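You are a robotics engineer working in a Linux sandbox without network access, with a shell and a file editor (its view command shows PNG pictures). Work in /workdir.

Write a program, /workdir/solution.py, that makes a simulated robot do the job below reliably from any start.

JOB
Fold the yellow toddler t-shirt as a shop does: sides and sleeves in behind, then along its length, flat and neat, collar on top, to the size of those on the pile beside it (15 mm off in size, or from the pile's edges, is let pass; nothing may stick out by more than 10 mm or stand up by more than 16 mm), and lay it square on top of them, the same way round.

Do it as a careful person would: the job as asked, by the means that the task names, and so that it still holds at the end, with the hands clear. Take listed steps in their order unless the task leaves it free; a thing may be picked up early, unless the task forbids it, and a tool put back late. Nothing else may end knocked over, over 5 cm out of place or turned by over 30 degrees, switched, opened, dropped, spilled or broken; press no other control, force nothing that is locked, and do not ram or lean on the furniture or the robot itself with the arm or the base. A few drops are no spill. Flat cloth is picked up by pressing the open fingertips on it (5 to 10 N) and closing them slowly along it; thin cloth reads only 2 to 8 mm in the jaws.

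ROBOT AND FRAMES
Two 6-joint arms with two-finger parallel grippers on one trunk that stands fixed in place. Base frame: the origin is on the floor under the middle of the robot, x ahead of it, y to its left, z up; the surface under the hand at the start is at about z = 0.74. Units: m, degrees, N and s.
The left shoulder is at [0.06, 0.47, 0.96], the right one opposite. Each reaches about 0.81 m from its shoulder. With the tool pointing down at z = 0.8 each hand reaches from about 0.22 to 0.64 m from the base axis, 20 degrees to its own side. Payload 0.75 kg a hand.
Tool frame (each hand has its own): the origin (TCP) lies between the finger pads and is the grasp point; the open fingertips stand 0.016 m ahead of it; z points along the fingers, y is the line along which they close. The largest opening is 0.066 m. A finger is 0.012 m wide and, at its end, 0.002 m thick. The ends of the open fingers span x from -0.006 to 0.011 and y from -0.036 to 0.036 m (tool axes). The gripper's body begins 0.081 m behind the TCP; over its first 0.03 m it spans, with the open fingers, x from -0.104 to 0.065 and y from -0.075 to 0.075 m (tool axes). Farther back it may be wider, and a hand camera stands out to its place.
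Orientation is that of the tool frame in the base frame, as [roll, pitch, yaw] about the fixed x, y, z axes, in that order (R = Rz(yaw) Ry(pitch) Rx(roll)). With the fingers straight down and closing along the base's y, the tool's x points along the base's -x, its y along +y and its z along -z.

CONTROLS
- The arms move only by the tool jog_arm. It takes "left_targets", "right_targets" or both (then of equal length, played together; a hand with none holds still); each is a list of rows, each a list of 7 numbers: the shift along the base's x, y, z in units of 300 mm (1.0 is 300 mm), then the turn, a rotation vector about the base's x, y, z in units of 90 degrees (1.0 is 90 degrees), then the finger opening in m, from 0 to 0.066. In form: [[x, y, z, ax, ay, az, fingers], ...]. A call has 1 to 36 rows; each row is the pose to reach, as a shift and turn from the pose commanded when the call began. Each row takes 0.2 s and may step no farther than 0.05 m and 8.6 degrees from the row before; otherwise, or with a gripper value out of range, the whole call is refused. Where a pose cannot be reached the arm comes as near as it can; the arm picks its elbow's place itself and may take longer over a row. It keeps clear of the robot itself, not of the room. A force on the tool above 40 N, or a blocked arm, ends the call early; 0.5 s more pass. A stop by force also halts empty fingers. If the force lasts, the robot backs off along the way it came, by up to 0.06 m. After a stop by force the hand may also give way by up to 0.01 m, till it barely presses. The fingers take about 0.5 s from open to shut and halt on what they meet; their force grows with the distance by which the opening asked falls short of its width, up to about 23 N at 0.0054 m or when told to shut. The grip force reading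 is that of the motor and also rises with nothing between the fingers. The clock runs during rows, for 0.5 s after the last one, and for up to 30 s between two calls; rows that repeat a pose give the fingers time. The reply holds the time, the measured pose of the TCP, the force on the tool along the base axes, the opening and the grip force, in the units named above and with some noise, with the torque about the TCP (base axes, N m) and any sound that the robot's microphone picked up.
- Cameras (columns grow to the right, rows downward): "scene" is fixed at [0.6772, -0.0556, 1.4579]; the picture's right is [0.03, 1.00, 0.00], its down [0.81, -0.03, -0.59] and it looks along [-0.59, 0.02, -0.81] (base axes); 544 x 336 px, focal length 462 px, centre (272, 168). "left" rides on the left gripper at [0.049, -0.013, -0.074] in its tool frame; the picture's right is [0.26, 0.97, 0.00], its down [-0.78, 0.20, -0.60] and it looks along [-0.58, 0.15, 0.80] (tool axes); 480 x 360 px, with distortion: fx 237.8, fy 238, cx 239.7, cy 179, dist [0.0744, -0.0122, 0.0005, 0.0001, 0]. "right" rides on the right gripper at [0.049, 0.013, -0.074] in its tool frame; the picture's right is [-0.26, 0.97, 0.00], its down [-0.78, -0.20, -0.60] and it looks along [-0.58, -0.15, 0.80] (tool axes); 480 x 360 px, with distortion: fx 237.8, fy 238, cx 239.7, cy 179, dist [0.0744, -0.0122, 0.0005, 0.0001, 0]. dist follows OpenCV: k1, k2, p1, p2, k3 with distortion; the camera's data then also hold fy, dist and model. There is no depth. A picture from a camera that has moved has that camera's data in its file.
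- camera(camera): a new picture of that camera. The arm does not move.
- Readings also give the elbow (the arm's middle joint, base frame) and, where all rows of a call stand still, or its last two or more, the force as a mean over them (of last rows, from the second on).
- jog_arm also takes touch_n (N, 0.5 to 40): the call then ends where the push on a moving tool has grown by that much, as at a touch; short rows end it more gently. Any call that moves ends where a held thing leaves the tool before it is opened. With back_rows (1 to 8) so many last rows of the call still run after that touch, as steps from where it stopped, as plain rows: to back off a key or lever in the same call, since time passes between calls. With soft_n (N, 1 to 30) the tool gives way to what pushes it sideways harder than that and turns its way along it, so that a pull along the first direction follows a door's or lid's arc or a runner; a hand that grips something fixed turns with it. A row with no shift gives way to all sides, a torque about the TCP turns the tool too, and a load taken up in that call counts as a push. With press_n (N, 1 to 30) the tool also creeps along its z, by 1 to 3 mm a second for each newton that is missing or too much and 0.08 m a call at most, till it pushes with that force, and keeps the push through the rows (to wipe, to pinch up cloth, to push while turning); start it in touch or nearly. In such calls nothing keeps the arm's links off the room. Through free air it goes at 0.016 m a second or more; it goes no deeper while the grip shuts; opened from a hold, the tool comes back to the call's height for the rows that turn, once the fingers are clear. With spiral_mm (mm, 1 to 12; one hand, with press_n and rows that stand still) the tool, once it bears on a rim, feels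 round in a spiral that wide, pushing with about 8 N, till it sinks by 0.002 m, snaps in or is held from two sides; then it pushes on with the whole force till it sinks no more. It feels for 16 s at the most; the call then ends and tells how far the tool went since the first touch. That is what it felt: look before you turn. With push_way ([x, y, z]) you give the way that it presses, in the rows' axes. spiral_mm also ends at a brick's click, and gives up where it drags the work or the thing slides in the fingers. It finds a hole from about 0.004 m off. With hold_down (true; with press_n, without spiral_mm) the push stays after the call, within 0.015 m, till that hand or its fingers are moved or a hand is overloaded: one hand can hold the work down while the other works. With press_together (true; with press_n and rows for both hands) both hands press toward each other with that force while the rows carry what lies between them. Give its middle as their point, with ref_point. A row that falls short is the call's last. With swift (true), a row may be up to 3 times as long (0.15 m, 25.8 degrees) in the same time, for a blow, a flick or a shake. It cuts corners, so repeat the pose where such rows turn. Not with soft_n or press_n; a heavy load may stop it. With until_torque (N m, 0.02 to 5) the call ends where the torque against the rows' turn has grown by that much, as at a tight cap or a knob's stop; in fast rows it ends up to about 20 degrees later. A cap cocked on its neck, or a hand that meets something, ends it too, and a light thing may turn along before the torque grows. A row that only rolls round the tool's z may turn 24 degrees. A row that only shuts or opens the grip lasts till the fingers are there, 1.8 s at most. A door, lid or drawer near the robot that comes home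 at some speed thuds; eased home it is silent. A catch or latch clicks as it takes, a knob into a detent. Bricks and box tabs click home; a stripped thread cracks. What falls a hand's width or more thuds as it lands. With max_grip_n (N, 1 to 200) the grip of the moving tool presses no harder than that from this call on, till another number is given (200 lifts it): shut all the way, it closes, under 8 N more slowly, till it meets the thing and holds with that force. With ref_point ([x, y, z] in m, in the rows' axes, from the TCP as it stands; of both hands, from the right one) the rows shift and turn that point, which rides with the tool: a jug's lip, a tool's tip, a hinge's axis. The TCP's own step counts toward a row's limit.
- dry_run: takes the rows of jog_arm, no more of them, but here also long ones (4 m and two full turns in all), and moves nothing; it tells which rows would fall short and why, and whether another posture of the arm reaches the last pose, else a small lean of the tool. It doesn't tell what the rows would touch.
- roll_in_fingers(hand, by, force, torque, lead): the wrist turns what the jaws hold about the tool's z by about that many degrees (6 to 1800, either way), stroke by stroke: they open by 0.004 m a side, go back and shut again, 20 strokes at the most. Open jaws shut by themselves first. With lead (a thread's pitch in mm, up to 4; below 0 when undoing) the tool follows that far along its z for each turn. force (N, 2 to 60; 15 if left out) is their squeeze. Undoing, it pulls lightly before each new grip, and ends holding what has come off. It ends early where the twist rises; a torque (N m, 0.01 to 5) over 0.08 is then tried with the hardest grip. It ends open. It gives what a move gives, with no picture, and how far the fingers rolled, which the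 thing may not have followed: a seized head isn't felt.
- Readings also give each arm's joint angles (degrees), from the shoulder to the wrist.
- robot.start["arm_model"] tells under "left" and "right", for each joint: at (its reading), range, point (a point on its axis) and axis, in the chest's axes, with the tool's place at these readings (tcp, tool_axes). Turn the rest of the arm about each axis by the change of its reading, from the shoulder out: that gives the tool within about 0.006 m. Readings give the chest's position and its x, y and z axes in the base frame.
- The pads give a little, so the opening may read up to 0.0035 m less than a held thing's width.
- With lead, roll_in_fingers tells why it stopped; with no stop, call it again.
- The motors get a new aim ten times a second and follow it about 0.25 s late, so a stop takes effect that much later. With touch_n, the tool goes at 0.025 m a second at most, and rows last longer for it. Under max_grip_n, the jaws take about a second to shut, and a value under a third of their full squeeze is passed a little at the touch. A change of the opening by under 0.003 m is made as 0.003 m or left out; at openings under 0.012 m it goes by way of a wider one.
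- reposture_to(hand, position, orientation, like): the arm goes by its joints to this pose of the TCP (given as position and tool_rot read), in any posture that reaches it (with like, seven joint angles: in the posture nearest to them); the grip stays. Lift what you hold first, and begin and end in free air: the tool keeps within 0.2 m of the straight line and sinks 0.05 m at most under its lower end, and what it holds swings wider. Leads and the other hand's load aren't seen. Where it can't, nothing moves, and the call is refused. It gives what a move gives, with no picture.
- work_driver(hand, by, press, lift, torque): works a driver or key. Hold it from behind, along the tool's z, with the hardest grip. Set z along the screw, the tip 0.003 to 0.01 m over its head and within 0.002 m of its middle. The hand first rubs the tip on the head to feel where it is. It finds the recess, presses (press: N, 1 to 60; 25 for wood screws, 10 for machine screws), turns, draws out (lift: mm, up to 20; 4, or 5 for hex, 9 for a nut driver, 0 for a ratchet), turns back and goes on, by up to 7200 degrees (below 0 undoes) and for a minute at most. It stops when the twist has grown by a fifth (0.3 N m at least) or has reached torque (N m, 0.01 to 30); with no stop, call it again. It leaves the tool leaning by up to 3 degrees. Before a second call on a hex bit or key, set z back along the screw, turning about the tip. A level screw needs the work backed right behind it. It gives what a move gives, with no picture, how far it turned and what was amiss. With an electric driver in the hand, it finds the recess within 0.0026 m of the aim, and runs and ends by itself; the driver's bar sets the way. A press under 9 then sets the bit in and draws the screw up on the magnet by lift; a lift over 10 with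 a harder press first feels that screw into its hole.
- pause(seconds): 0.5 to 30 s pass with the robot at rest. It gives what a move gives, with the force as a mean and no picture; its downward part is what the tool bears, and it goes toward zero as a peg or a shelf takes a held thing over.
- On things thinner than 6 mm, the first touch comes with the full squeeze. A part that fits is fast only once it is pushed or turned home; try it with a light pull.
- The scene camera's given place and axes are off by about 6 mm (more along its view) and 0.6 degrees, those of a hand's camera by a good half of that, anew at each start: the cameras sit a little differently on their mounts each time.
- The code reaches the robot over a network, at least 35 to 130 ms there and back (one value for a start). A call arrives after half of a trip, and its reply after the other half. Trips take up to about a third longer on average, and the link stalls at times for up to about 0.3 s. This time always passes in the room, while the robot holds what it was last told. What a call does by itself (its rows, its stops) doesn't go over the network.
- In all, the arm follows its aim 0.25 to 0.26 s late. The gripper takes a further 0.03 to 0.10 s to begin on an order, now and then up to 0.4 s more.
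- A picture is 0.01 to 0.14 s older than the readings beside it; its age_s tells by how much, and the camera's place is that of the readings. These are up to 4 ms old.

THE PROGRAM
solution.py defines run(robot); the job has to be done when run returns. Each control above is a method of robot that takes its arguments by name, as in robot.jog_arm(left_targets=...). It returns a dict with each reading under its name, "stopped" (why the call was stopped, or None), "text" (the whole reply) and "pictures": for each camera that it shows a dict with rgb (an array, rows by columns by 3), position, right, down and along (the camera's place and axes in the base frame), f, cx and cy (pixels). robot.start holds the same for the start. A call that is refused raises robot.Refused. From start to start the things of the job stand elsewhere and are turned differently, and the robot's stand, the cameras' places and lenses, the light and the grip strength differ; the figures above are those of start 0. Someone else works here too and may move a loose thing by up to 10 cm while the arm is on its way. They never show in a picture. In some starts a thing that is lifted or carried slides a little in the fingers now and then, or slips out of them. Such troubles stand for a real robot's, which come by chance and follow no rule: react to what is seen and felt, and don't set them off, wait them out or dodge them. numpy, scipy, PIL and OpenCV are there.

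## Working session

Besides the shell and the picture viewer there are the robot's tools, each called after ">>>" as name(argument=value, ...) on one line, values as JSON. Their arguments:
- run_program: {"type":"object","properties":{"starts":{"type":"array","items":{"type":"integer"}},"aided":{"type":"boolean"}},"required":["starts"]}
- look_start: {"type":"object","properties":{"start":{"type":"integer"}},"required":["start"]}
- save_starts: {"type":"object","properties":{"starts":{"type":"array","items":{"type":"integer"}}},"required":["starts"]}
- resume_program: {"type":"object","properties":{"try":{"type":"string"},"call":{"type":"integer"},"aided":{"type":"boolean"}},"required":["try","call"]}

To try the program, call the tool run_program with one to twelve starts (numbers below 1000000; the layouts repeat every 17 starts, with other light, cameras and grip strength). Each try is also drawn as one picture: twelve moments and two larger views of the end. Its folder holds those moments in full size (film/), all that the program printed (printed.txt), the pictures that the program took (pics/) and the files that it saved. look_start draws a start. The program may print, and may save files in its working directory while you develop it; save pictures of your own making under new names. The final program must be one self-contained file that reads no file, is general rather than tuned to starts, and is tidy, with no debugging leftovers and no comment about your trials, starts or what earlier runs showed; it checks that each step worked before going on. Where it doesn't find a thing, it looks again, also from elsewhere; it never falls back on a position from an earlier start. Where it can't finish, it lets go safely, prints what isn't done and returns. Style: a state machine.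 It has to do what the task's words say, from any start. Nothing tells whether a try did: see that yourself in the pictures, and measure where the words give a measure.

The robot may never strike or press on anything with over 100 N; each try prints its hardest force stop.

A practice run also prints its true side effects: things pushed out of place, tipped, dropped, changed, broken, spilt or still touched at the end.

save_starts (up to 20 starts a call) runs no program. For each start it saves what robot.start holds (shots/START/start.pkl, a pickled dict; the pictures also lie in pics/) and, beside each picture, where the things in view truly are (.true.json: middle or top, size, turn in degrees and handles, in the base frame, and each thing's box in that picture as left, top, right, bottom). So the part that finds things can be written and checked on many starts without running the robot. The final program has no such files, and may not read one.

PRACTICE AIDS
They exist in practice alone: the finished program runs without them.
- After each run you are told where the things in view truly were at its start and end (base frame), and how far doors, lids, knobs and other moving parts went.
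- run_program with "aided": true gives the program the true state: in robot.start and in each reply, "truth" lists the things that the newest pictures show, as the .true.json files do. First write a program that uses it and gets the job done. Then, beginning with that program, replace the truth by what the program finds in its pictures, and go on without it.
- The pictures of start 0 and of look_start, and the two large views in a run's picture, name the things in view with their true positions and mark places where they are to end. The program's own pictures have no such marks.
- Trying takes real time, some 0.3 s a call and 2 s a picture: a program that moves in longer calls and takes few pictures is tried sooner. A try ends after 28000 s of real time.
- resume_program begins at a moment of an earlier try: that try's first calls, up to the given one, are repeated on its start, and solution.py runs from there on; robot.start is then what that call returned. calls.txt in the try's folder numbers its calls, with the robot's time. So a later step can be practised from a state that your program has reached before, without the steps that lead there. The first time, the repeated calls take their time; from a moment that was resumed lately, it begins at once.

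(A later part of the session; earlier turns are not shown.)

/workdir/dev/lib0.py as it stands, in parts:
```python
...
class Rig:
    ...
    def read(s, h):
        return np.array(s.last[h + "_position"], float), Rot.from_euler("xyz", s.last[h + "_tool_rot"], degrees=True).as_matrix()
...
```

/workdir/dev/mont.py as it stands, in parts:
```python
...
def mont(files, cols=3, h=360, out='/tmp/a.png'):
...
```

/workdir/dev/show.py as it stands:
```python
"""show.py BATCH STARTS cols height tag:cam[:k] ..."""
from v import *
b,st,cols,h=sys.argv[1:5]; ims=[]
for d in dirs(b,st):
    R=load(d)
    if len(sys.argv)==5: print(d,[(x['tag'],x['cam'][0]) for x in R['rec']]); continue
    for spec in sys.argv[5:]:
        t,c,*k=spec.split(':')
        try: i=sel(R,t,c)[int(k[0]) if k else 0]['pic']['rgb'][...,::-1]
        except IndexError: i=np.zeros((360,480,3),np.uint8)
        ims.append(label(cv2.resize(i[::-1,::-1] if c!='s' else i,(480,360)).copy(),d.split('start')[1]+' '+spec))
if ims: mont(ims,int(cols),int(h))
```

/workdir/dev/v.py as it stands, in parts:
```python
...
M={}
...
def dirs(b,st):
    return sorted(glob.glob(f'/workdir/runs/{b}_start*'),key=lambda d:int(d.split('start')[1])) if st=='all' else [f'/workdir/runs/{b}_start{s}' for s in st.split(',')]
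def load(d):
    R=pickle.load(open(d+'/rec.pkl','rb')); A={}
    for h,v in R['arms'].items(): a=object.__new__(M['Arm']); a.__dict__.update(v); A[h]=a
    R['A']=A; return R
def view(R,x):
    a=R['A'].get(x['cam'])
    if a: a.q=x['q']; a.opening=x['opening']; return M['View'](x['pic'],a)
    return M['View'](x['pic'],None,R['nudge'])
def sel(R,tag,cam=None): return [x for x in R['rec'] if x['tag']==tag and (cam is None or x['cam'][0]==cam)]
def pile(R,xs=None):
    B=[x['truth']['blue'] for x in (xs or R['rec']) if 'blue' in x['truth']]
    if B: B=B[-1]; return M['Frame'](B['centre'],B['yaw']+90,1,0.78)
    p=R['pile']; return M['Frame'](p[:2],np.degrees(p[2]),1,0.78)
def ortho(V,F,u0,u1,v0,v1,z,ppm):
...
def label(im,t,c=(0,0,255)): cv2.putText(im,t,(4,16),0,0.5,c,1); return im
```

View /tmp/a.png

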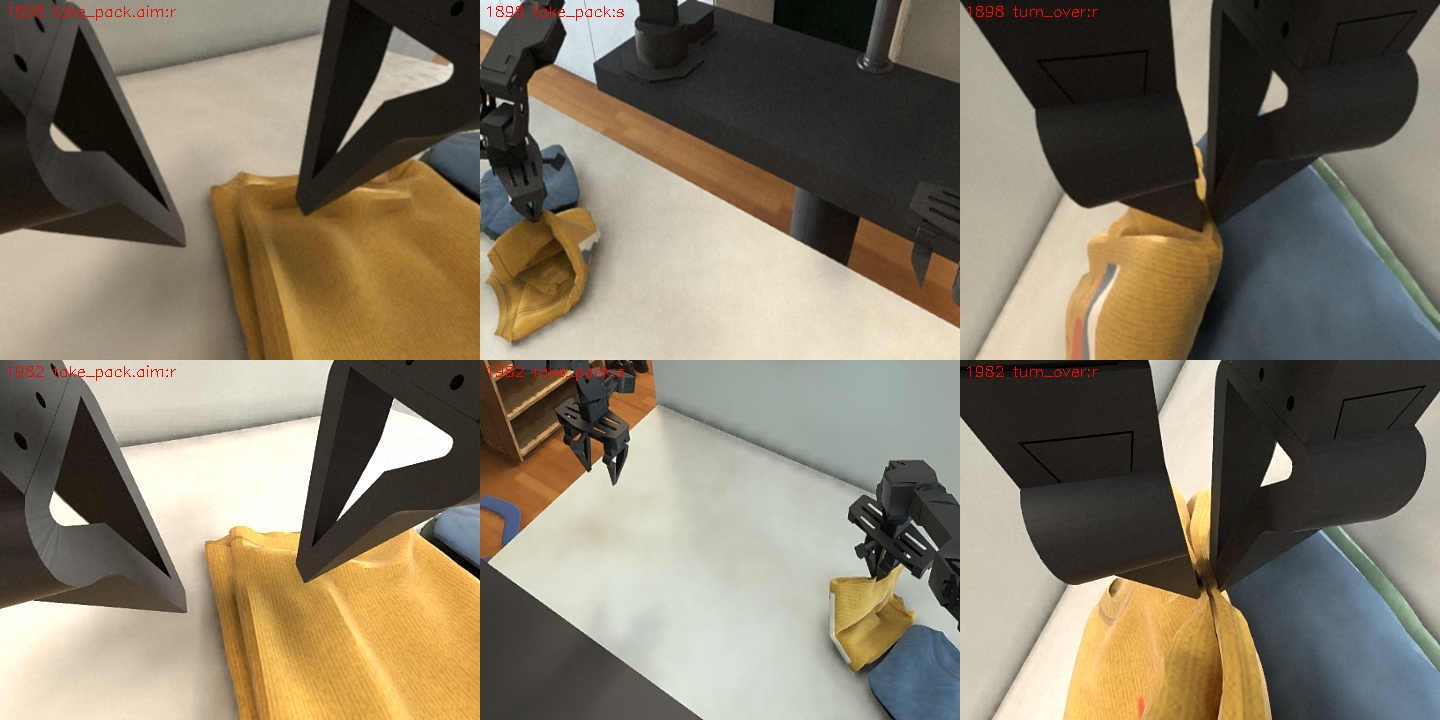

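```bash
cd /workdir/runs; for s in 1878 1898 1960; do echo "#### $s"; sed -n '/== take_pack/,/== turn_over/p' 019_start$s/log.txt | grep -v '^\[' | cut -c1-200; done
```

```text
#### 1878
== take_pack
    DRY every row is in reach
    r tip=[0.427, -0.1542, 0.8035] err=[-1.5, 0.8, -0.0] rerr=[0.0, 0.3, 0.1] F=[-1.0, -1.4, 1.0] o=0.0525 g=0.1 q=[42, 41, 75, -4, 71, 74]
    NEAR right [-5, 16] -0.5 55/65
    r tip=[0.4354, -0.1452, 0.7459] err=[1.4, -0.2, -1.6] rerr=[-0.2, -0.3, -0.4] F=[1.4, -0.9, 2.1] o=0.0525 g=0.0 q=[42, 49, 72, -4, 66, 75]
    r tip=[0.4251, -0.1606, 0.747] err=[3.3, 6.5, 3.0] rerr=[0.8, -0.9, 0.6] F=[4.3, 3.6, 6.1] o=0.0 g=24.0 q=[42, 45, 80, -4, 61, 74]
    PINCH [('right', 0.0, [-3, -7, -3])]
    r tip=[0.4212, -0.1664, 0.7476] err=[-0.6, 0.8, -2.4] rerr=[-0.2, -0.1, 0.6] F=[2.5, 2.0, -2.5] o=0.0508 g=0.0 q=[41, 45, 80, -4, 62, 74]
    r tip=[0.4333, -0.1476, 0.8011] err=[1.2, 0.9, -2.4] rerr=[0.1, 0.1, 0.1] F=[0.5, -0.9, -2.0] o=0.0508 g=0.0 q=[42, 43, 72, -4, 72, 74]
    r tip=[0.4317, -0.1495, 0.7474] err=[-0.3, -1.0, -0.1] rerr=[-0.3, -0.2, -0.3] F=[1.6, -0.4, 0.8] o=0.0508 g=0.0 q=[42, 48, 74, -4, 65, 75]
    r tip=[0.4199, -0.1653, 0.7412] err=[0.1, 5.3, -2.8] rerr=[0.4, -0.8, 0.5] F=[3.3, 4.9, 1.6] o=0.0 g=22.2 q=[42, 45, 82, -4, 60, 74]
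    PINCH [('right', 0.0, [0, -5, 3])]
    r tip=[0.4169, -0.1743, 0.7458] err=[-3.0, -3.7, -4.2] rerr=[-0.6, 0.3, 0.3] F=[0.8, 1.5, -2.2] o=0.0512 g=0.0 q=[41, 44, 82, -4, 61, 74]
    r tip=[0.4305, -0.1507, 0.8018] err=[0.4, 1.3, -1.7] rerr=[-0.2, -0.1, 0.3] F=[-0.1, -0.7, -2.2] o=0.0512 g=0.0 q=[42, 42, 73, -4, 72, 74]
    r tip=[0.4267, -0.1525, 0.7477] err=[-3.4, -0.5, 0.1] rerr=[0.3, -0.2, -0.1] F=[0.5, 0.6, 1.1] o=0.0512 g=0.1 q=[42, 47, 76, -4, 64, 74]
    r tip=[0.4173, -0.17, 0.7412] err=[-0.6, 4.1, -2.8] rerr=[0.8, -0.6, 0.2] F=[4.4, 4.9, 1.1] o=0.0 g=24.3 q=[41, 44, 83, -4, 59, 74]
    PINCH [('right', 0.0, [1, -4, 3])]
    r tip=[0.415, -0.1795, 0.7461] err=[-3.0, -5.4, -3.9] rerr=[-0.3, 0.5, -0.4] F=[0.9, 1.2, -1.7] o=0.0508 g=0.0 q=[41, 43, 84, -4, 60, 74]
    r tip=[0.4274, -0.1584, 0.8021] err=[-0.8, -2.9, -1.4] rerr=[0.0, 0.1, -0.4] F=[-0.8, 0.7, -1.5] o=0.0508 g=0.1 q=[42, 41, 76, -4, 70, 74]
== check_slide
    r tip=[0.4234, -0.2133, 0.9705] err=[1.0, 3.0, 0.5] rerr=[-0.0, -0.3, 0.2] F=[2.6, 2.6, 1.1] o=0.0644 g=0.0 q=[32, 10, 93, 5, 66, 151]
    r tip=[0.3855, -0.2842, 0.9715] err=[0.9, 2.6, 1.5] rerr=[0.1, -0.7, 0.1] F=[3.2, 0.6, 0.4] o=0.0644 g=0.0 q=[26, -3, 108, 7, 63, 144]
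    r tip=[0.3375, -0.3729, 0.9704] err=[0.3, 2.0, 0.4] rerr=[0.3, -0.6, 0.0] F=[2.7, 0.7, 0.9] o=0.0644 g=0.0 q=[13, -16, 123, 9, 65, 130]
    r tip=[0.2995, -0.4431, 0.9711] err=[0.1, 2.3, 1.1] rerr=[0.3, -0.8, -0.0] F=[2.3, 0.6, 0.5] o=0.0644 g=0.1 q=[-4, -25, 130, 11, 69, 113]
    PACK [-4, -26] 1.2 size [199, 162] 172/199 top 35 c [-6, -3, 12] box [[-85, 84, 19], [-93, -77, 14], [82, -86, 4], [86, 80, 10]] neck [93, -2, 2] own [[86, -33, 7], [81, 1, 3], [16, -49, 10], [18,
    PILE near size [190, 172] 324 err [-1, 0] -0.7 true [ 0.298 -0.39 ] -28.0
    SLID [-5, -26] 1.6 top 35 c [-7, -27, 12] box [[-87, 58, 19], [-93, -102, 14], [83, -109, 4], [84, 57, 10]] neck [92, -24, 2] own [[86, -56, 7], [80, -22, 3], [16, -73, 10], [16, 11, 16]]
== slide
    r tip=[0.3749, -0.2415, 0.7974] err=[-0.4, 1.5, 2.4] rerr=[-0.1, -0.4, 0.1] F=[0.5, 0.3, 0.7] o=0.0644 g=0.1 q=[36, 22, 111, -1, 46, 66]
    r tip=[0.3744, -0.2406, 0.7508] err=[-0.8, 2.4, 0.8] rerr=[-0.0, 0.0, 0.6] F=[-0.8, -1.0, 8.2] o=0.0644 g=0.1 q=[36, 29, 112, -1, 40, 65]
    r tip=[0.3957, -0.2231, 0.7512] err=[3.4, -0.6, 1.2] rerr=[0.2, -0.2, -0.3] F=[-3.3, -3.4, 6.9] o=0.0644 g=0.1 q=[36, 32, 105, -1, 42, 68]
    r tip=[0.3954, -0.222, 0.7512] err=[3.1, 0.5, 1.2] rerr=[0.2, -0.3, -0.5] F=[-0.1, -2.7, 6.9] o=0.0644 g=0.1 q=[36, 32, 105, -1, 42, 68]
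    r tip=[0.3951, -0.2218, 0.7507] err=[2.8, 0.8, 0.7] rerr=[0.4, -0.5, -0.1] F=[2.4, -0.9, 7.6] o=0.0644 g=0.5 q=[36, 32, 105, -1, 42, 68]
    r tip=[0.3932, -0.2221, 0.8076] err=[0.9, 0.5, -2.4] rerr=[0.1, -0.0, -0.2] F=[-0.3, -0.2, -1.4] o=0.0644 g=0.2 q=[37, 24, 104, -1, 51, 68]
== check_slide
    r tip=[0.4246, -0.2164, 0.9669] err=[0.8, 0.6, -3.1] rerr=[-0.1, 0.2, -0.0] F=[0.1, 0.5, -2.5] o=0.0644 g=0.1 q=[32, 10, 93, 5, 66, 151]
    r tip=[0.3883, -0.2844, 0.9706] err=[2.9, 2.8, 0.6] rerr=[0.2, -0.0, -0.2] F=[1.8, 1.3, -0.2] o=0.0644 g=0.1 q=[25, -2, 108, 7, 64, 144]
    r tip=[0.3377, -0.3728, 0.9707] err=[0.3, 2.1, 0.7] rerr=[0.3, -0.2, -0.1] F=[2.1, -0.1, 0.4] o=0.0644 g=0.0 q=[12, -16, 123, 9, 65, 130]
    r tip=[0.2993, -0.4444, 0.9695] err=[0.2, 0.7, -0.5] rerr=[0.1, -0.1, -0.1] F=[2.4, -0.5, 0.4] o=0.0644 g=0.1 q=[-4, -25, 130, 11, 69, 114]
    PACK [7, 0] -3.1 size [197, 164] 262/289 top 34 c [-7, -4, 11] box [[-91, 80, 19], [-93, -80, 14], [82, -86, 4], [82, 82, 11]] neck [92, 1, 2] own [[86, -31, 7], [79, 4, 3], [16, -49, 10], [15, 36
    PILE near size [190, 172] 382 err [0, 0] -0.3 true [ 0.298 -0.39 ] -28.0
    SLID [8, 0] -3.4 top 34 c [4, -1, 11] box [[-74, 88, 19], [-87, -72, 14], [88, -89, 4], [98, 79, 11]] neck [103, -3, 2] own [[95, -34, 7], [90, 1, 3], [24, -48, 10], [29, 37, 14]]
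== take_pack
    DRY every row is in reach
    r tip=[0.4374, -0.1661, 0.8005] err=[-0.2, -0.6, -3.4] rerr=[0.1, 0.3, -0.5] F=[-1.9, -0.8, 1.5] o=0.0554 g=0.0 q=[40, 42, 75, -3, 71, 75]
    NEAR right [-4, 16] 0.3 50/66
    r tip=[0.4437, -0.1561, 0.7475] err=[-0.0, -0.5, -0.4] rerr=[-0.0, -0.1, 0.1] F=[-0.3, -0.9, 1.3] o=0.0554 g=0.1 q=[40, 49, 72, -4, 66, 76]
    r tip=[0.4322, -0.1716, 0.7466] err=[3.1, 7.6, 2.6] rerr=[1.0, -1.1, 0.8] F=[2.8, 4.4, 6.1] o=0.0065 g=5.5 q=[40, 45, 80, -4, 60, 75]
    PINCH [('right', 0.0065, [-3, -8, -3])]
    r tip=[0.3875, -0.2462, 0.8485] err=[0.3, 1.2, -1.5] rerr=[0.0, -0.1, 0.3] F=[2.3, 2.6, -0.7] o=0.0041 g=30.7 q=[34, 17, 106, -1, 56, 66]
    LIFTED 0.0041 left 0.00 table 1.00 u 2 scoop 8
== turn_over
#### 1898
== take_pack
    DRY every row is in reach
    r tip=[0.6148, -0.2604, 0.8114] err=[8.0, 1.6, 7.2] rerr=[0.9, -1.3, -0.5] F=[-1.4, 0.2, 0.1] o=0.0527 g=0.0 q=[25, 61, 35, -11, 83, 53]
    NEAR right [-2, 16] -0.6 41/48
    r tip=[0.6098, -0.2541, 0.7488] err=[-2.9, -3.8, 0.6] rerr=[-0.5, 0.6, 0.3] F=[-0.5, -0.1, 9.6] o=0.0503 g=1.2 q=[26, 66, 39, -12, 76, 55]
   IK miss right 0.0155 [ 25.  70.  26. -10.  85.  53.]
   IK miss right 0.0155 [ 25.  70.  26. -10.  85.  53.]
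    r tip=[0.6, -0.2706, 0.7516] err=[-1.3, 2.2, 6.8] rerr=[0.0, 0.3, 0.4] F=[6.6, 4.8, 4.0] o=0.0041 g=5.8 q=[25, 63, 44, -12, 76, 53]
    PINCH [('right', 0.0041, [1, -2, -7])]
    r tip=[0.5611, -0.3457, 0.8467] err=[-4.1, -1.4, -3.3] rerr=[-0.4, 1.4, 0.2] F=[5.2, 1.4, -1.6] o=0.0037 g=5.5 q=[17, 36, 76, -6, 65, 46]
    LIFTED 0.0037 left 0.47 table 0.30 u 2 scoop 8
== turn_over
#### 1960
== take_pack
    DRY every row is in reach
    r tip=[0.4701, -0.1817, 0.8066] err=[-0.9, 2.3, 3.0] rerr=[-0.2, 0.2, -0.1] F=[-0.6, -0.7, 1.2] o=0.0506 g=0.0 q=[39, 43, 71, -10, 72, 45]
    NEAR right [-9, 8] -0.5 45/58
    r tip=[0.4732, -0.1798, 0.7465] err=[1.4, -2.6, -1.0] rerr=[0.1, -0.4, -0.2] F=[-0.3, -0.6, 2.8] o=0.0506 g=0.2 q=[39, 49, 72, -10, 65, 46]
    r tip=[0.4714, -0.1962, 0.747] err=[2.6, 6.1, 3.0] rerr=[0.8, -1.1, 0.6] F=[3.4, 3.2, 5.9] o=0.0039 g=22.3 q=[38, 46, 77, -10, 61, 44]
    PINCH [('right', 0.0039, [-3, -6, -3])]
    r tip=[0.4686, -0.2036, 0.7465] err=[-0.2, -1.4, -3.5] rerr=[-0.1, -0.3, 0.2] F=[2.7, 1.5, -0.8] o=0.0506 g=0.0 q=[37, 46, 78, -11, 62, 44]
    r tip=[0.4724, -0.1826, 0.8019] err=[1.0, -1.4, -1.7] rerr=[0.2, -0.3, -0.3] F=[0.4, 0.6, -2.0] o=0.0508 g=0.0 q=[39, 44, 71, -10, 71, 45]
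    r tip=[0.4704, -0.1819, 0.7464] err=[-1.0, -0.7, -1.1] rerr=[-0.2, 0.0, -0.1] F=[0.2, -0.9, 4.2] o=0.0506 g=0.1 q=[39, 49, 72, -10, 65, 46]
    r tip=[0.4704, -0.2024, 0.7437] err=[2.1, 3.8, -0.3] rerr=[0.1, -0.3, 0.5] F=[2.4, 3.7, 2.9] o=0.0 g=17.4 q=[37, 47, 77, -10, 61, 44]
    PINCH [('right', 0.0, [-2, -4, 0])]
    r tip=[0.4713, -0.2135, 0.7467] err=[3.1, -7.3, -3.3] rerr=[-0.4, 0.3, -0.1] F=[2.2, 1.2, -1.2] o=0.0513 g=0.0 q=[36, 46, 78, -11, 62, 44]
    r tip=[0.4718, -0.1869, 0.8008] err=[1.0, -1.7, -2.8] rerr=[0.1, -0.0, 0.3] F=[0.2, -0.6, -1.7] o=0.0513 g=0.1 q=[39, 43, 72, -10, 70, 44]
    r tip=[0.4699, -0.184, 0.7473] err=[-0.9, 1.1, -0.2] rerr=[-0.1, 0.1, -0.2] F=[0.5, -0.1, 1.5] o=0.0513 g=0.0 q=[39, 49, 73, -10, 65, 46]
    r tip=[0.4656, -0.1998, 0.7426] err=[-2.2, 10.4, -1.4] rerr=[0.3, -0.4, 0.8] F=[2.8, 5.3, 1.7] o=0.0 g=16.7 q=[38, 46, 78, -10, 61, 44]
    PINCH [('right', 0.0, [2, -10, 1])]
    r tip=[0.4668, -0.2145, 0.7474] err=[-0.9, -4.3, -2.6] rerr=[-0.6, 0.6, -0.3] F=[-0.7, -1.2, -2.1] o=0.0506 g=0.0 q=[37, 46, 79, -11, 62, 44]
    r tip=[0.4698, -0.1868, 0.8016] err=[-0.6, 2.3, -2.0] rerr=[-0.0, 0.1, -0.1] F=[-0.3, -0.2, -1.6] o=0.0506 g=0.0 q=[39, 43, 72, -10, 71, 45]
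== check_slide
    r tip=[0.487, -0.2479, 0.9692] err=[0.6, -1.0, -0.8] rerr=[-0.1, -0.1, 0.0] F=[5.1, 1.3, 0.6] o=0.0637 g=0.0 q=[25, 21, 78, 7, 76, 115]
    r tip=[0.4815, -0.3295, 0.9673] err=[4.0, -3.0, -2.7] rerr=[0.3, -0.2, -0.5] F=[3.5, 0.3, 0.7] o=0.0637 g=0.0 q=[15, 15, 87, 8, 74, 105]
    r tip=[0.4685, -0.4282, 0.9698] err=[2.1, -2.4, -0.2] rerr=[0.5, -0.4, -0.0] F=[3.8, -0.3, 0.7] o=0.0637 g=0.1 q=[1, 10, 93, 9, 76, 91]
    r tip=[0.4597, -0.5068, 0.9703] err=[2.1, -1.5, 0.3] rerr=[0.2, -0.8, -0.4] F=[-2.5, 1.9, -0.6] o=0.0637 g=0.1 q=[-10, 10, 93, 9, 78, 80]
    PACK [-3, -25] -0.7 size [205, 172] 182/226 top 45 c [-12, -1, 12] box [[-77, 93, 9], [-95, -84, 15], [80, -84, 3], [78, 86, 2]] neck [90, -1, 2] own [[66, -32, 6], [80, 19, 4], [10, -34, 10], [16
    PILE near size [191, 172] 380 err [1, -2] -0.6 true [ 0.434 -0.456] -6.0
    SLID [-4, -24] -0.4 top 45 c [-11, -22, 12] box [[-74, 73, 9], [-95, -103, 15], [80, -107, 3], [81, 63, 2]] neck [91, -24, 2] own [[67, -54, 6], [82, -3, 4], [11, -55, 10], [18, 21, 19]]
== slide
    r tip=[0.451, -0.2898, 0.7964] err=[-2.1, -1.4, 1.4] rerr=[-0.2, -0.2, 0.4] F=[-1.2, 0.4, 0.2] o=0.0637 g=0.2 q=[27, 29, 100, -4, 52, 30]
    r tip=[0.4524, -0.2883, 0.7522] err=[-0.6, 0.2, 2.2] rerr=[-0.2, 0.3, 0.2] F=[-3.9, -1.2, 8.6] o=0.0637 g=0.0 q=[27, 34, 100, -4, 46, 30]
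    r tip=[0.4685, -0.2667, 0.7531] err=[8.3, -1.9, 3.1] rerr=[0.1, -0.3, -0.9] F=[-3.5, -3.5, 4.2] o=0.0637 g=0.2 q=[28, 37, 94, -4, 49, 32]
    r tip=[0.467, -0.2657, 0.7524] err=[6.9, -0.9, 2.4] rerr=[0.5, -0.8, -0.4] F=[5.2, -0.4, 6.6] o=0.0637 g=0.0 q=[28, 37, 95, -4, 48, 32]
    r tip=[0.4591, -0.2631, 0.7526] err=[-1.1, 1.7, 2.6] rerr=[0.5, -1.0, 0.2] F=[4.4, 0.9, 6.8] o=0.0637 g=0.2 q=[29, 36, 97, -4, 46, 32]
    r tip=[0.4623, -0.2606, 0.8088] err=[2.1, 4.2, -1.2] rerr=[0.1, -0.0, -0.0] F=[0.1, 0.1, -1.8] o=0.0637 g=0.0 q=[29, 31, 93, -4, 56, 32]
== check_slide
    r tip=[0.4905, -0.2456, 0.9682] err=[3.2, 2.3, -1.8] rerr=[0.5, -0.0, -0.5] F=[0.8, 0.8, -2.0] o=0.0637 g=0.0 q=[24, 22, 77, 7, 76, 116]
    r tip=[0.4816, -0.3297, 0.9687] err=[3.5, -2.4, -1.3] rerr=[0.4, -0.1, -0.7] F=[4.1, 0.7, 0.8] o=0.0637 g=0.1 q=[14, 15, 87, 8, 75, 106]
    r tip=[0.467, -0.4275, 0.9696] err=[0.4, -0.9, -0.4] rerr=[0.7, -0.2, -0.5] F=[3.4, 0.6, 0.6] o=0.0637 g=0.0 q=[1, 10, 93, 9, 76, 92]
    r tip=[0.4606, -0.5078, 0.9735] err=[3.1, -1.7, 3.5] rerr=[0.5, -0.7, -0.9] F=[-3.4, 1.2, -0.2] o=0.0637 g=0.1 q=[-10, 10, 93, 9, 78, 81]
    PACK [4, 3] -2.4 size [204, 172] 226/275 top 44 c [-14, -2, 11] box [[-84, 89, 10], [-93, -88, 16], [79, -87, 3], [77, 87, 3]] neck [90, 1, 2] own [[66, -32, 6], [77, 21, 4], [10, -34, 10], [13, 4
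    PILE near size [191, 173] 417 err [1, -1] -0.3 true [ 0.434 -0.456] -6.0
    SLID [5, 3] -2.7 top 44 c [-4, 5, 11] box [[-70, 99, 10], [-87, -77, 16], [84, -85, 3], [91, 89, 3]] neck [99, 2, 2] own [[75, -29, 6], [88, 23, 4], [18, -28, 10], [25, 50, 12]]
== take_pack
    DRY every row is in reach
    r tip=[0.4829, -0.1857, 0.8051] err=[4.7, 2.0, 1.2] rerr=[0.1, 0.0, -0.5] F=[1.0, 0.0, 1.4] o=0.0568 g=0.0 q=[38, 45, 68, -9, 73, 46]
    NEAR right [-9, 7] 0.4 56/60
    r tip=[0.4773, -0.1835, 0.7468] err=[-1.8, -1.3, -1.1] rerr=[-0.0, -0.3, -0.2] F=[3.1, 2.0, 6.5] o=0.0566 g=0.0 q=[39, 50, 71, -10, 66, 47]
    r tip=[0.4729, -0.2036, 0.7506] err=[-1.9, 6.0, 6.6] rerr=[0.7, -0.6, 0.4] F=[2.2, 3.8, 4.7] o=0.0071 g=9.8 q=[37, 46, 77, -10, 62, 45]
    PINCH [('right', 0.0071, [2, -6, -7])]
    r tip=[0.4604, -0.2901, 0.8473] err=[-2.5, -1.3, -2.7] rerr=[0.1, 0.1, -0.0] F=[2.6, 1.7, -1.6] o=0.0062 g=8.4 q=[26, 25, 95, -4, 61, 30]
    LIFTED 0.0062 left 0.00 table 0.00 u 2 scoop 8
== turn_over
```

```bash
cd /workdir/runs; for d in 016_* 017_* 018_*; do echo "$d: $(sed -n '/== take_pack/,/== turn_over/p' $d/log.txt 2>/dev/null| grep -E 'NEAR|PINCH|LIFTED' | tr -s ' ' | tr '\n' ';' | cut -c1-250)"; done
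```

```text
016_start1226: 
016_start1245: 
016_start1263: 
016_start1285: 
016_start1308: 
016_start1315: 
016_start1338: 
016_start1346: 
016_start1374: 
016_start1385: 
016_start1405: 
016_start1426: 
017_start1428:  NEAR right [-16, 1] -0.0 46/69; PINCH [('right', 0.007, [-3, -7, -5])]; LIFTED 0.0064 left 0.00 table 0.00 u -10 scoop 8;
017_start1446:  NEAR right [-11, -2] 0.5 30/55; PINCH [('right', 0.007, [-2, -9, -5])]; LIFTED 0.0065 left 0.00 table 0.89 u -10 scoop 8;
017_start1464:  NEAR right [-7, 2] 0.0 29/46; PINCH [('right', 0.0067, [-2, -6, -7])]; LIFTED 0.0064 left 0.00 table 1.00 u -10 scoop 8;
017_start1482:  NEAR right [-15, 12] -1.0 43/46; PINCH [('right', 0.0036, [-1, -5, 0])]; LIFTED 0.0033 left 0.00 table 0.24 u -10 scoop 8;
017_start1502:  NEAR right [-14, 4] -0.3 41/65; PINCH [('right', 0.0037, [-4, -8, -5])]; LIFTED 0.0037 left 0.00 table 1.00 u -10 scoop 8;
017_start1520:  NEAR right [-7, 0] -0.0 42/53; PINCH [('right', 0.0068, [-1, -8, -7])]; LIFTED 0.0065 left 0.00 table 0.88 u -10 scoop 8;
017_start1538:  NEAR right [-9, 5] 0.6 54/71; PINCH [('right', 0.0056, [-5, -8, -4])]; LIFTED 0.005 left 0.00 table 1.00 u -10 scoop 8;
017_start1556:  NEAR right [-15, 1] -0.0 43/66; PINCH [('right', 0.0035, [0, -5, -5])]; LIFTED 0.0035 left 0.00 table 1.00 u -10 scoop 8;
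017_start1575: 
017_start1593:  NEAR right [-8, 3] -0.3 30/42; PINCH [('right', 0.0051, [-4, -7, -6])]; LIFTED 0.0051 left 0.00 table 0.23 u -10 scoop 8;
017_start1612:  NEAR right [-13, 1] -0.3 54/67; PINCH [('right', 0.0046, [0, -6, -5])]; LIFTED 0.0044 left 0.00 table 1.00 u -10 scoop 8;
017_start1630:  NEAR right [-7, -1] 0.0 30/34; PINCH [('right', 0.0072, [2, -6, -3])]; LIFTED 0.0067 left 0.00 table 1.00 u -10 scoop 8;
018_start1632:  NEAR right [-6, 3] -0.5 41/67; PINCH [('right', 0.0061, [-2, -6, -5])]; LIFTED 0.0045 left 0.00 table 1.00 u -2 scoop 8;
018_start1655:  NEAR right [-17, 7] -1.3 69/101; PINCH [('right', 0.0054, [-3, -6, -5])]; LIFTED 0.0048 left 0.00 table 1.00 u -2 scoop 4;
018_start1674:  NEAR right [-11, 6] 0.2 68/93; PINCH [('right', 0.0071, [-5, -9, -4])]; LIFTED 0.0066 left 0.14 table 0.31 u -2 scoop 8;
018_start1694:  NEAR right [-8, 4] -0.0 48/63; PINCH [('right', 0.0068, [-3, -4, -6])]; LIFTED 0.0065 left 0.00 table 0.08 u -2 scoop 8;
018_start1714:  NEAR right [-8, 0] 0.1 44/69; PINCH [('right', 0.005, [2, -4, -7])]; LIFTED 0.0047 left 0.00 table 0.64 u 6 scoop 8;
018_start1720:  NEAR right [-10, -2] 0.0 64/84; PINCH [('right', 0.006, [1, -8, -4])]; LIFTED 0.0054 left 0.00 table 1.00 u 6 scoop 8;
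018_start1735:  NEAR right [-7, -2] -0.4 54/73; PINCH [('right', 0.0065, [-1, -6, -5])]; LIFTED 0.0062 left 0.00 table 0.05 u 6 scoop 8;
018_start1758:  NEAR right [-8, 1] -0.7 39/64; PINCH [('right', 0.007, [2, -9, -7])]; LIFTED 0.0065 left 0.00 table 1.00 u 6 scoop 8;
018_start1777:  NEAR right [-12, 1] -0.5 38/66; PINCH [('right', 0.0068, [1, -4, -6])]; LIFTED 0.0065 left 0.00 table 0.04 u -2 scoop 8;
018_start1800:  NEAR right [-12, -4] -0.5 42/69; PINCH [('right', 0.0068, [2, -8, -4])]; LIFTED 0.0065 left 0.00 table 0.47 u -2 scoop 8;
018_start1804:  NEAR right [-5, 1] -0.4 52/63; PINCH [('right', 0.0073, [-2, -7, -7])]; LIFTED 0.0066 left 0.00 table 1.00 u -2 scoop 8;
018_start1831:  NEAR right [-8, 7] -0.3 49/76; PINCH [('right', 0.0073, [-3, -4, -4])]; LIFTED 0.0069 left 0.00 table 1.00 u -2 scoop 8;
```

```bash
cd /workdir/dev; cat v.py; cat pre.py; cat top.py; python3 show.py 019 all 4 330 take_pack.aim:r
```

```text
"""shared loader for the new rec format"""
import sys, glob, cv2, pickle, numpy as np, os, re
sys.path.insert(0,'/workdir/dev'); from mont import mont
M={}
exec(''.join(open('/workdir/dev/final/'+f).read() for f in ('a_motion.py','b_vision.py','c_job.py')),M); M['LOG']=lambda x:None
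def dirs(b,st):
    return sorted(glob.glob(f'/workdir/runs/{b}_start*'),key=lambda d:int(d.split('start')[1])) if st=='all' else [f'/workdir/runs/{b}_start{s}' for s in st.split(',')]
def load(d):
    R=pickle.load(open(d+'/rec.pkl','rb')); A={}
    for h,v in R['arms'].items(): a=object.__new__(M['Arm']); a.__dict__.update(v); A[h]=a
    R['A']=A; return R
def view(R,x):
    a=R['A'].get(x['cam'])
    if a: a.q=x['q']; a.opening=x['opening']; return M['View'](x['pic'],a)
    return M['View'](x['pic'],None,R['nudge'])
def sel(R,tag,cam=None): return [x for x in R['rec'] if x['tag']==tag and (cam is None or x['cam'][0]==cam)]
def pile(R,xs=None):
    B=[x['truth']['blue'] for x in (xs or R['rec']) if 'blue' in x['truth']]
    if B: B=B[-1]; return M['Frame'](B['centre'],B['yaw']+90,1,0.78)
    p=R['pile']; return M['Frame'](p[:2],np.degrees(p[2]),1,0.78)
def ortho(V,F,u0,u1,v0,v1,z,ppm):
    us=np.arange(u1,u0,-1/ppm); vs=np.arange(v1,v0,-1/ppm)
    G=M['level_grid'](us,vs,z).astype(float)@F.axes.T+F.o
    out=np.zeros(G.shape,np.float32); best=np.zeros(G.shape[:2])
    for v in V:
        ok=v.sample(cv2.erode((~v.hand).astype(np.uint8),np.ones((5,5))),G)>0.99
        d=G-v.c; w=ok*(d@v.rot[:,2]>0)*(-d[...,2])/np.linalg.norm(d,axis=-1)**2.5
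        im=v.sample(v.rgb,G); m=w>best; out[m]=im[m]; best[m]=w[m]
    return np.ascontiguousarray(np.clip(out*215,0,255).astype(np.uint8)[...,::-1])
def label(im,t,c=(0,0,255)): cv2.putText(im,t,(4,16),0,0.5,c,1); return im
from v import *
b,st,cols=sys.argv[1:4]; ims=[]; ppm=1500
for d in dirs(b,st):
    R=load(d); xs=sel(R,'check_slide')[-4:]; F=pile(R,xs).moved(0,0.19); F.o[2]=0.74
    im=ortho([view(R,x) for x in xs[:2]],F,-.14,.14,-.14,.14,0.014,ppm)
    cv2.rectangle(im,(int(.05*ppm),int(.0405*ppm)),(int(.23*ppm),int(.2395*ppm)),(255,0,0),1)
    ims.append(label(im,d.split('start')[1]))
mont(ims,int(cols),ims[0].shape[0])
"""top.py BATCH STARTS cols round... : top views of inspect rounds (0,1,.. or -1) in the true pile frame; h0 = heights"""
from v import *
b,st,cols=sys.argv[1:4]; ims=[]; ppm=int(os.environ.get('PPM',1050))
for d in dirs(b,st):
    R=load(d); xs=[x for x in R['rec'] if x['tag'].endswith('inspect')]; F=pile(R)
    for k in sys.argv[4:]:
        hm=k[0]=='h'; k=int(k.lstrip('h')); groups=[xs[i:i+5] for i in range(0,len(xs),5)]
        if not groups or k>=len(groups): ims.append(np.zeros((int(.28*ppm),int(.28*ppm),3),np.uint8)); continue
        V=[view(R,x) for x in groups[k]]; F=pile(R,groups[k])
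        if hm:
            u,v,H=M['relief'](V,F); im=cv2.applyColorMap((np.clip(np.nan_to_num(H)/0.05,0,1)*255).astype(np.uint8),cv2.COLORMAP_JET); im[np.isnan(H)]=0
            im=cv2.resize(np.pad(im[::-1,::-1],((15,15),(15,15),(0,0))),(int(.28*ppm),)*2)
        else: im=ortho(V,F,-.14,.14,-.14,.14,0.014,ppm)
        cv2.rectangle(im,(int(.05*ppm),int(.0405*ppm)),(int(.23*ppm),int(.2395*ppm)),(255,255,255) if hm else (255,0,0),1)
        ims.append(label(im,d.split('start')[1]+f' {k}'))
mont(ims,int(cols),ims[0].shape[0])
```

View /tmp/a.png

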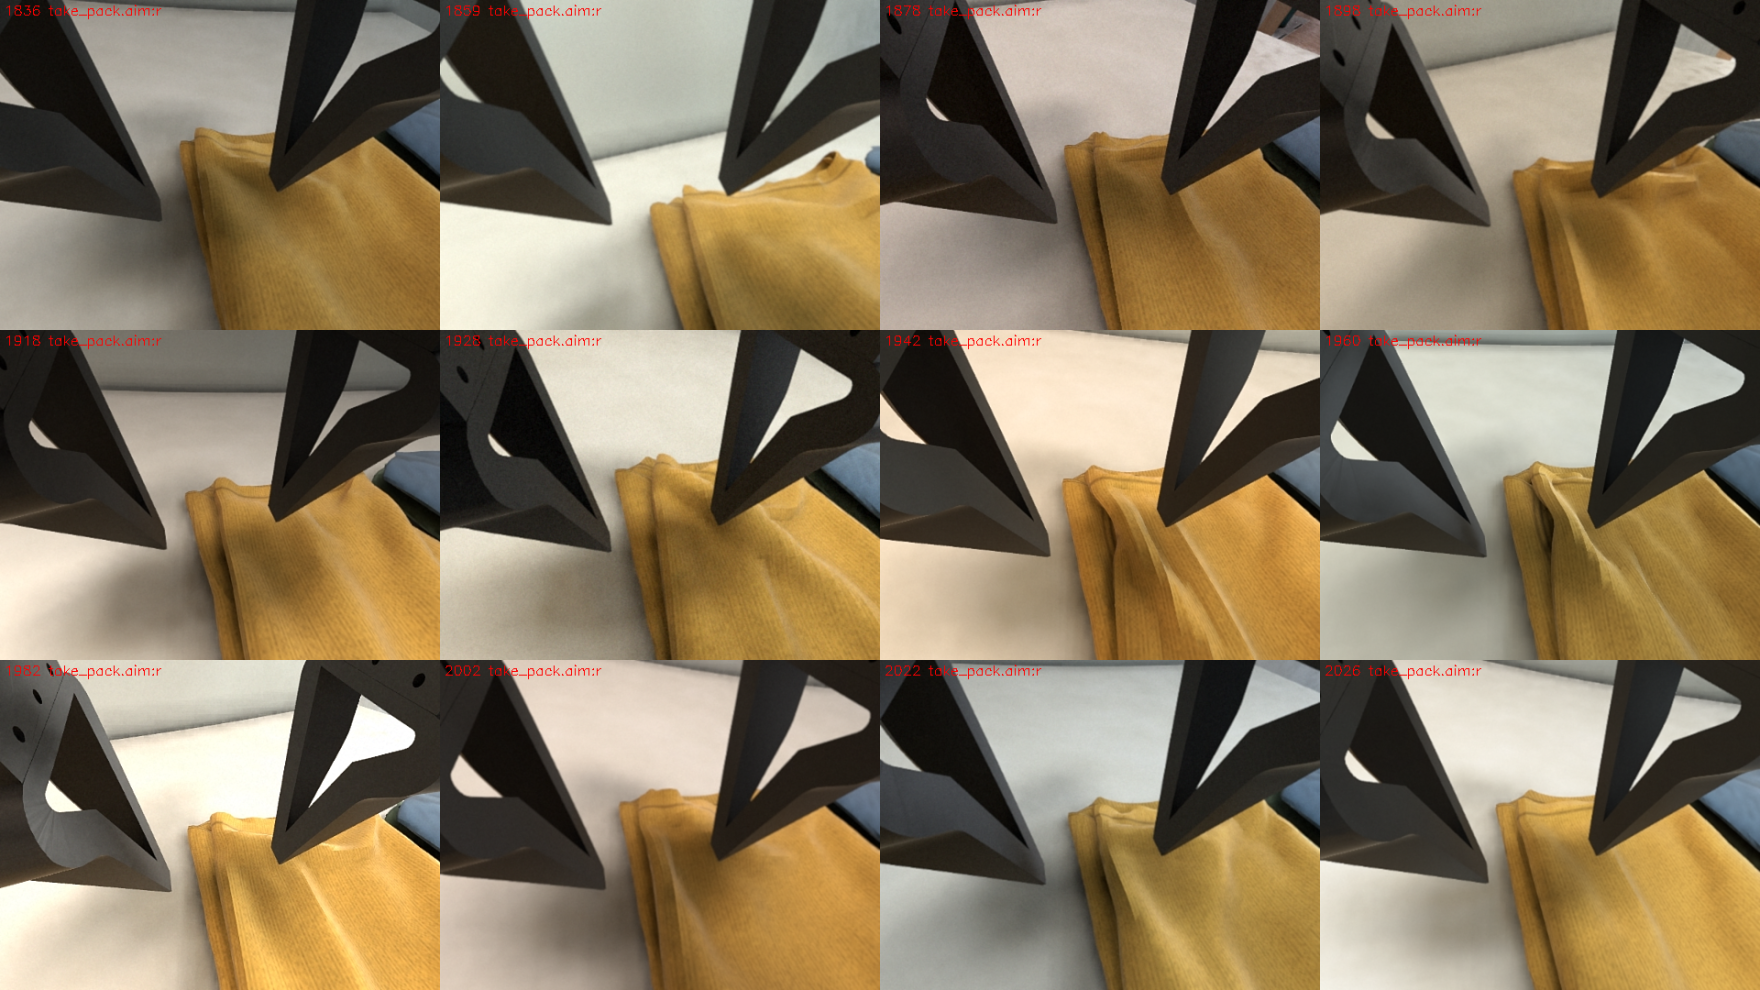

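```bash
cd /workdir/dev; cat > nipv.py <<'E'
from v import *
ims=[]; ppm=2200
for spec in sys.argv[1:]:
  b,st=spec.split(':')
  for d in dirs(b,st):
    R=load(d); log=open(d+'/log.txt').read()
    if '== take_pack' not in log: continue
    seg=log[log.index('== take_pack'):]
    m=re.search(r'NEAR.*?\n.*?\n    r tip=(\[.*?\]).*?o=([\d.]+).*?q=(\[.*?\])',seg,re.S)
    tip=np.array(eval(m.group(1))); o=float(m.group(2))
    pin=re.search(r"PINCH \[\('right', ([\d.]+)",seg).group(1)
    x=sel(R,'take_pack.aim')[0]; k=R['rec'].index(x) if False else [i for i,y in enumerate(R['rec']) if y is x][0]
    cs=R['rec'][k-4:k-2]
    P=pile(R,R['rec'][:k]); F=M['Frame'](tip[:2],P.yaw)
    for V,z in (([view(R,x)],0.006),([view(R,y) for y in cs],0.006)):
        im=ortho(V,F,-.05,.11,-.05,.04,z,ppm)
        for s in (-1,1):
            cv2.line(im,(int((.04-s*o/2)*ppm),int((.11-.006)*ppm)),(int((.04-s*o/2)*ppm),int((.11+.006)*ppm)),(255,0,0),2)
        ims.append(label(im,d.split('start')[1]+' '+pin))
mont(ims,8,ims[0].shape[0])
E
python3 nipv.py 019:all
```

```text
(no output)
```

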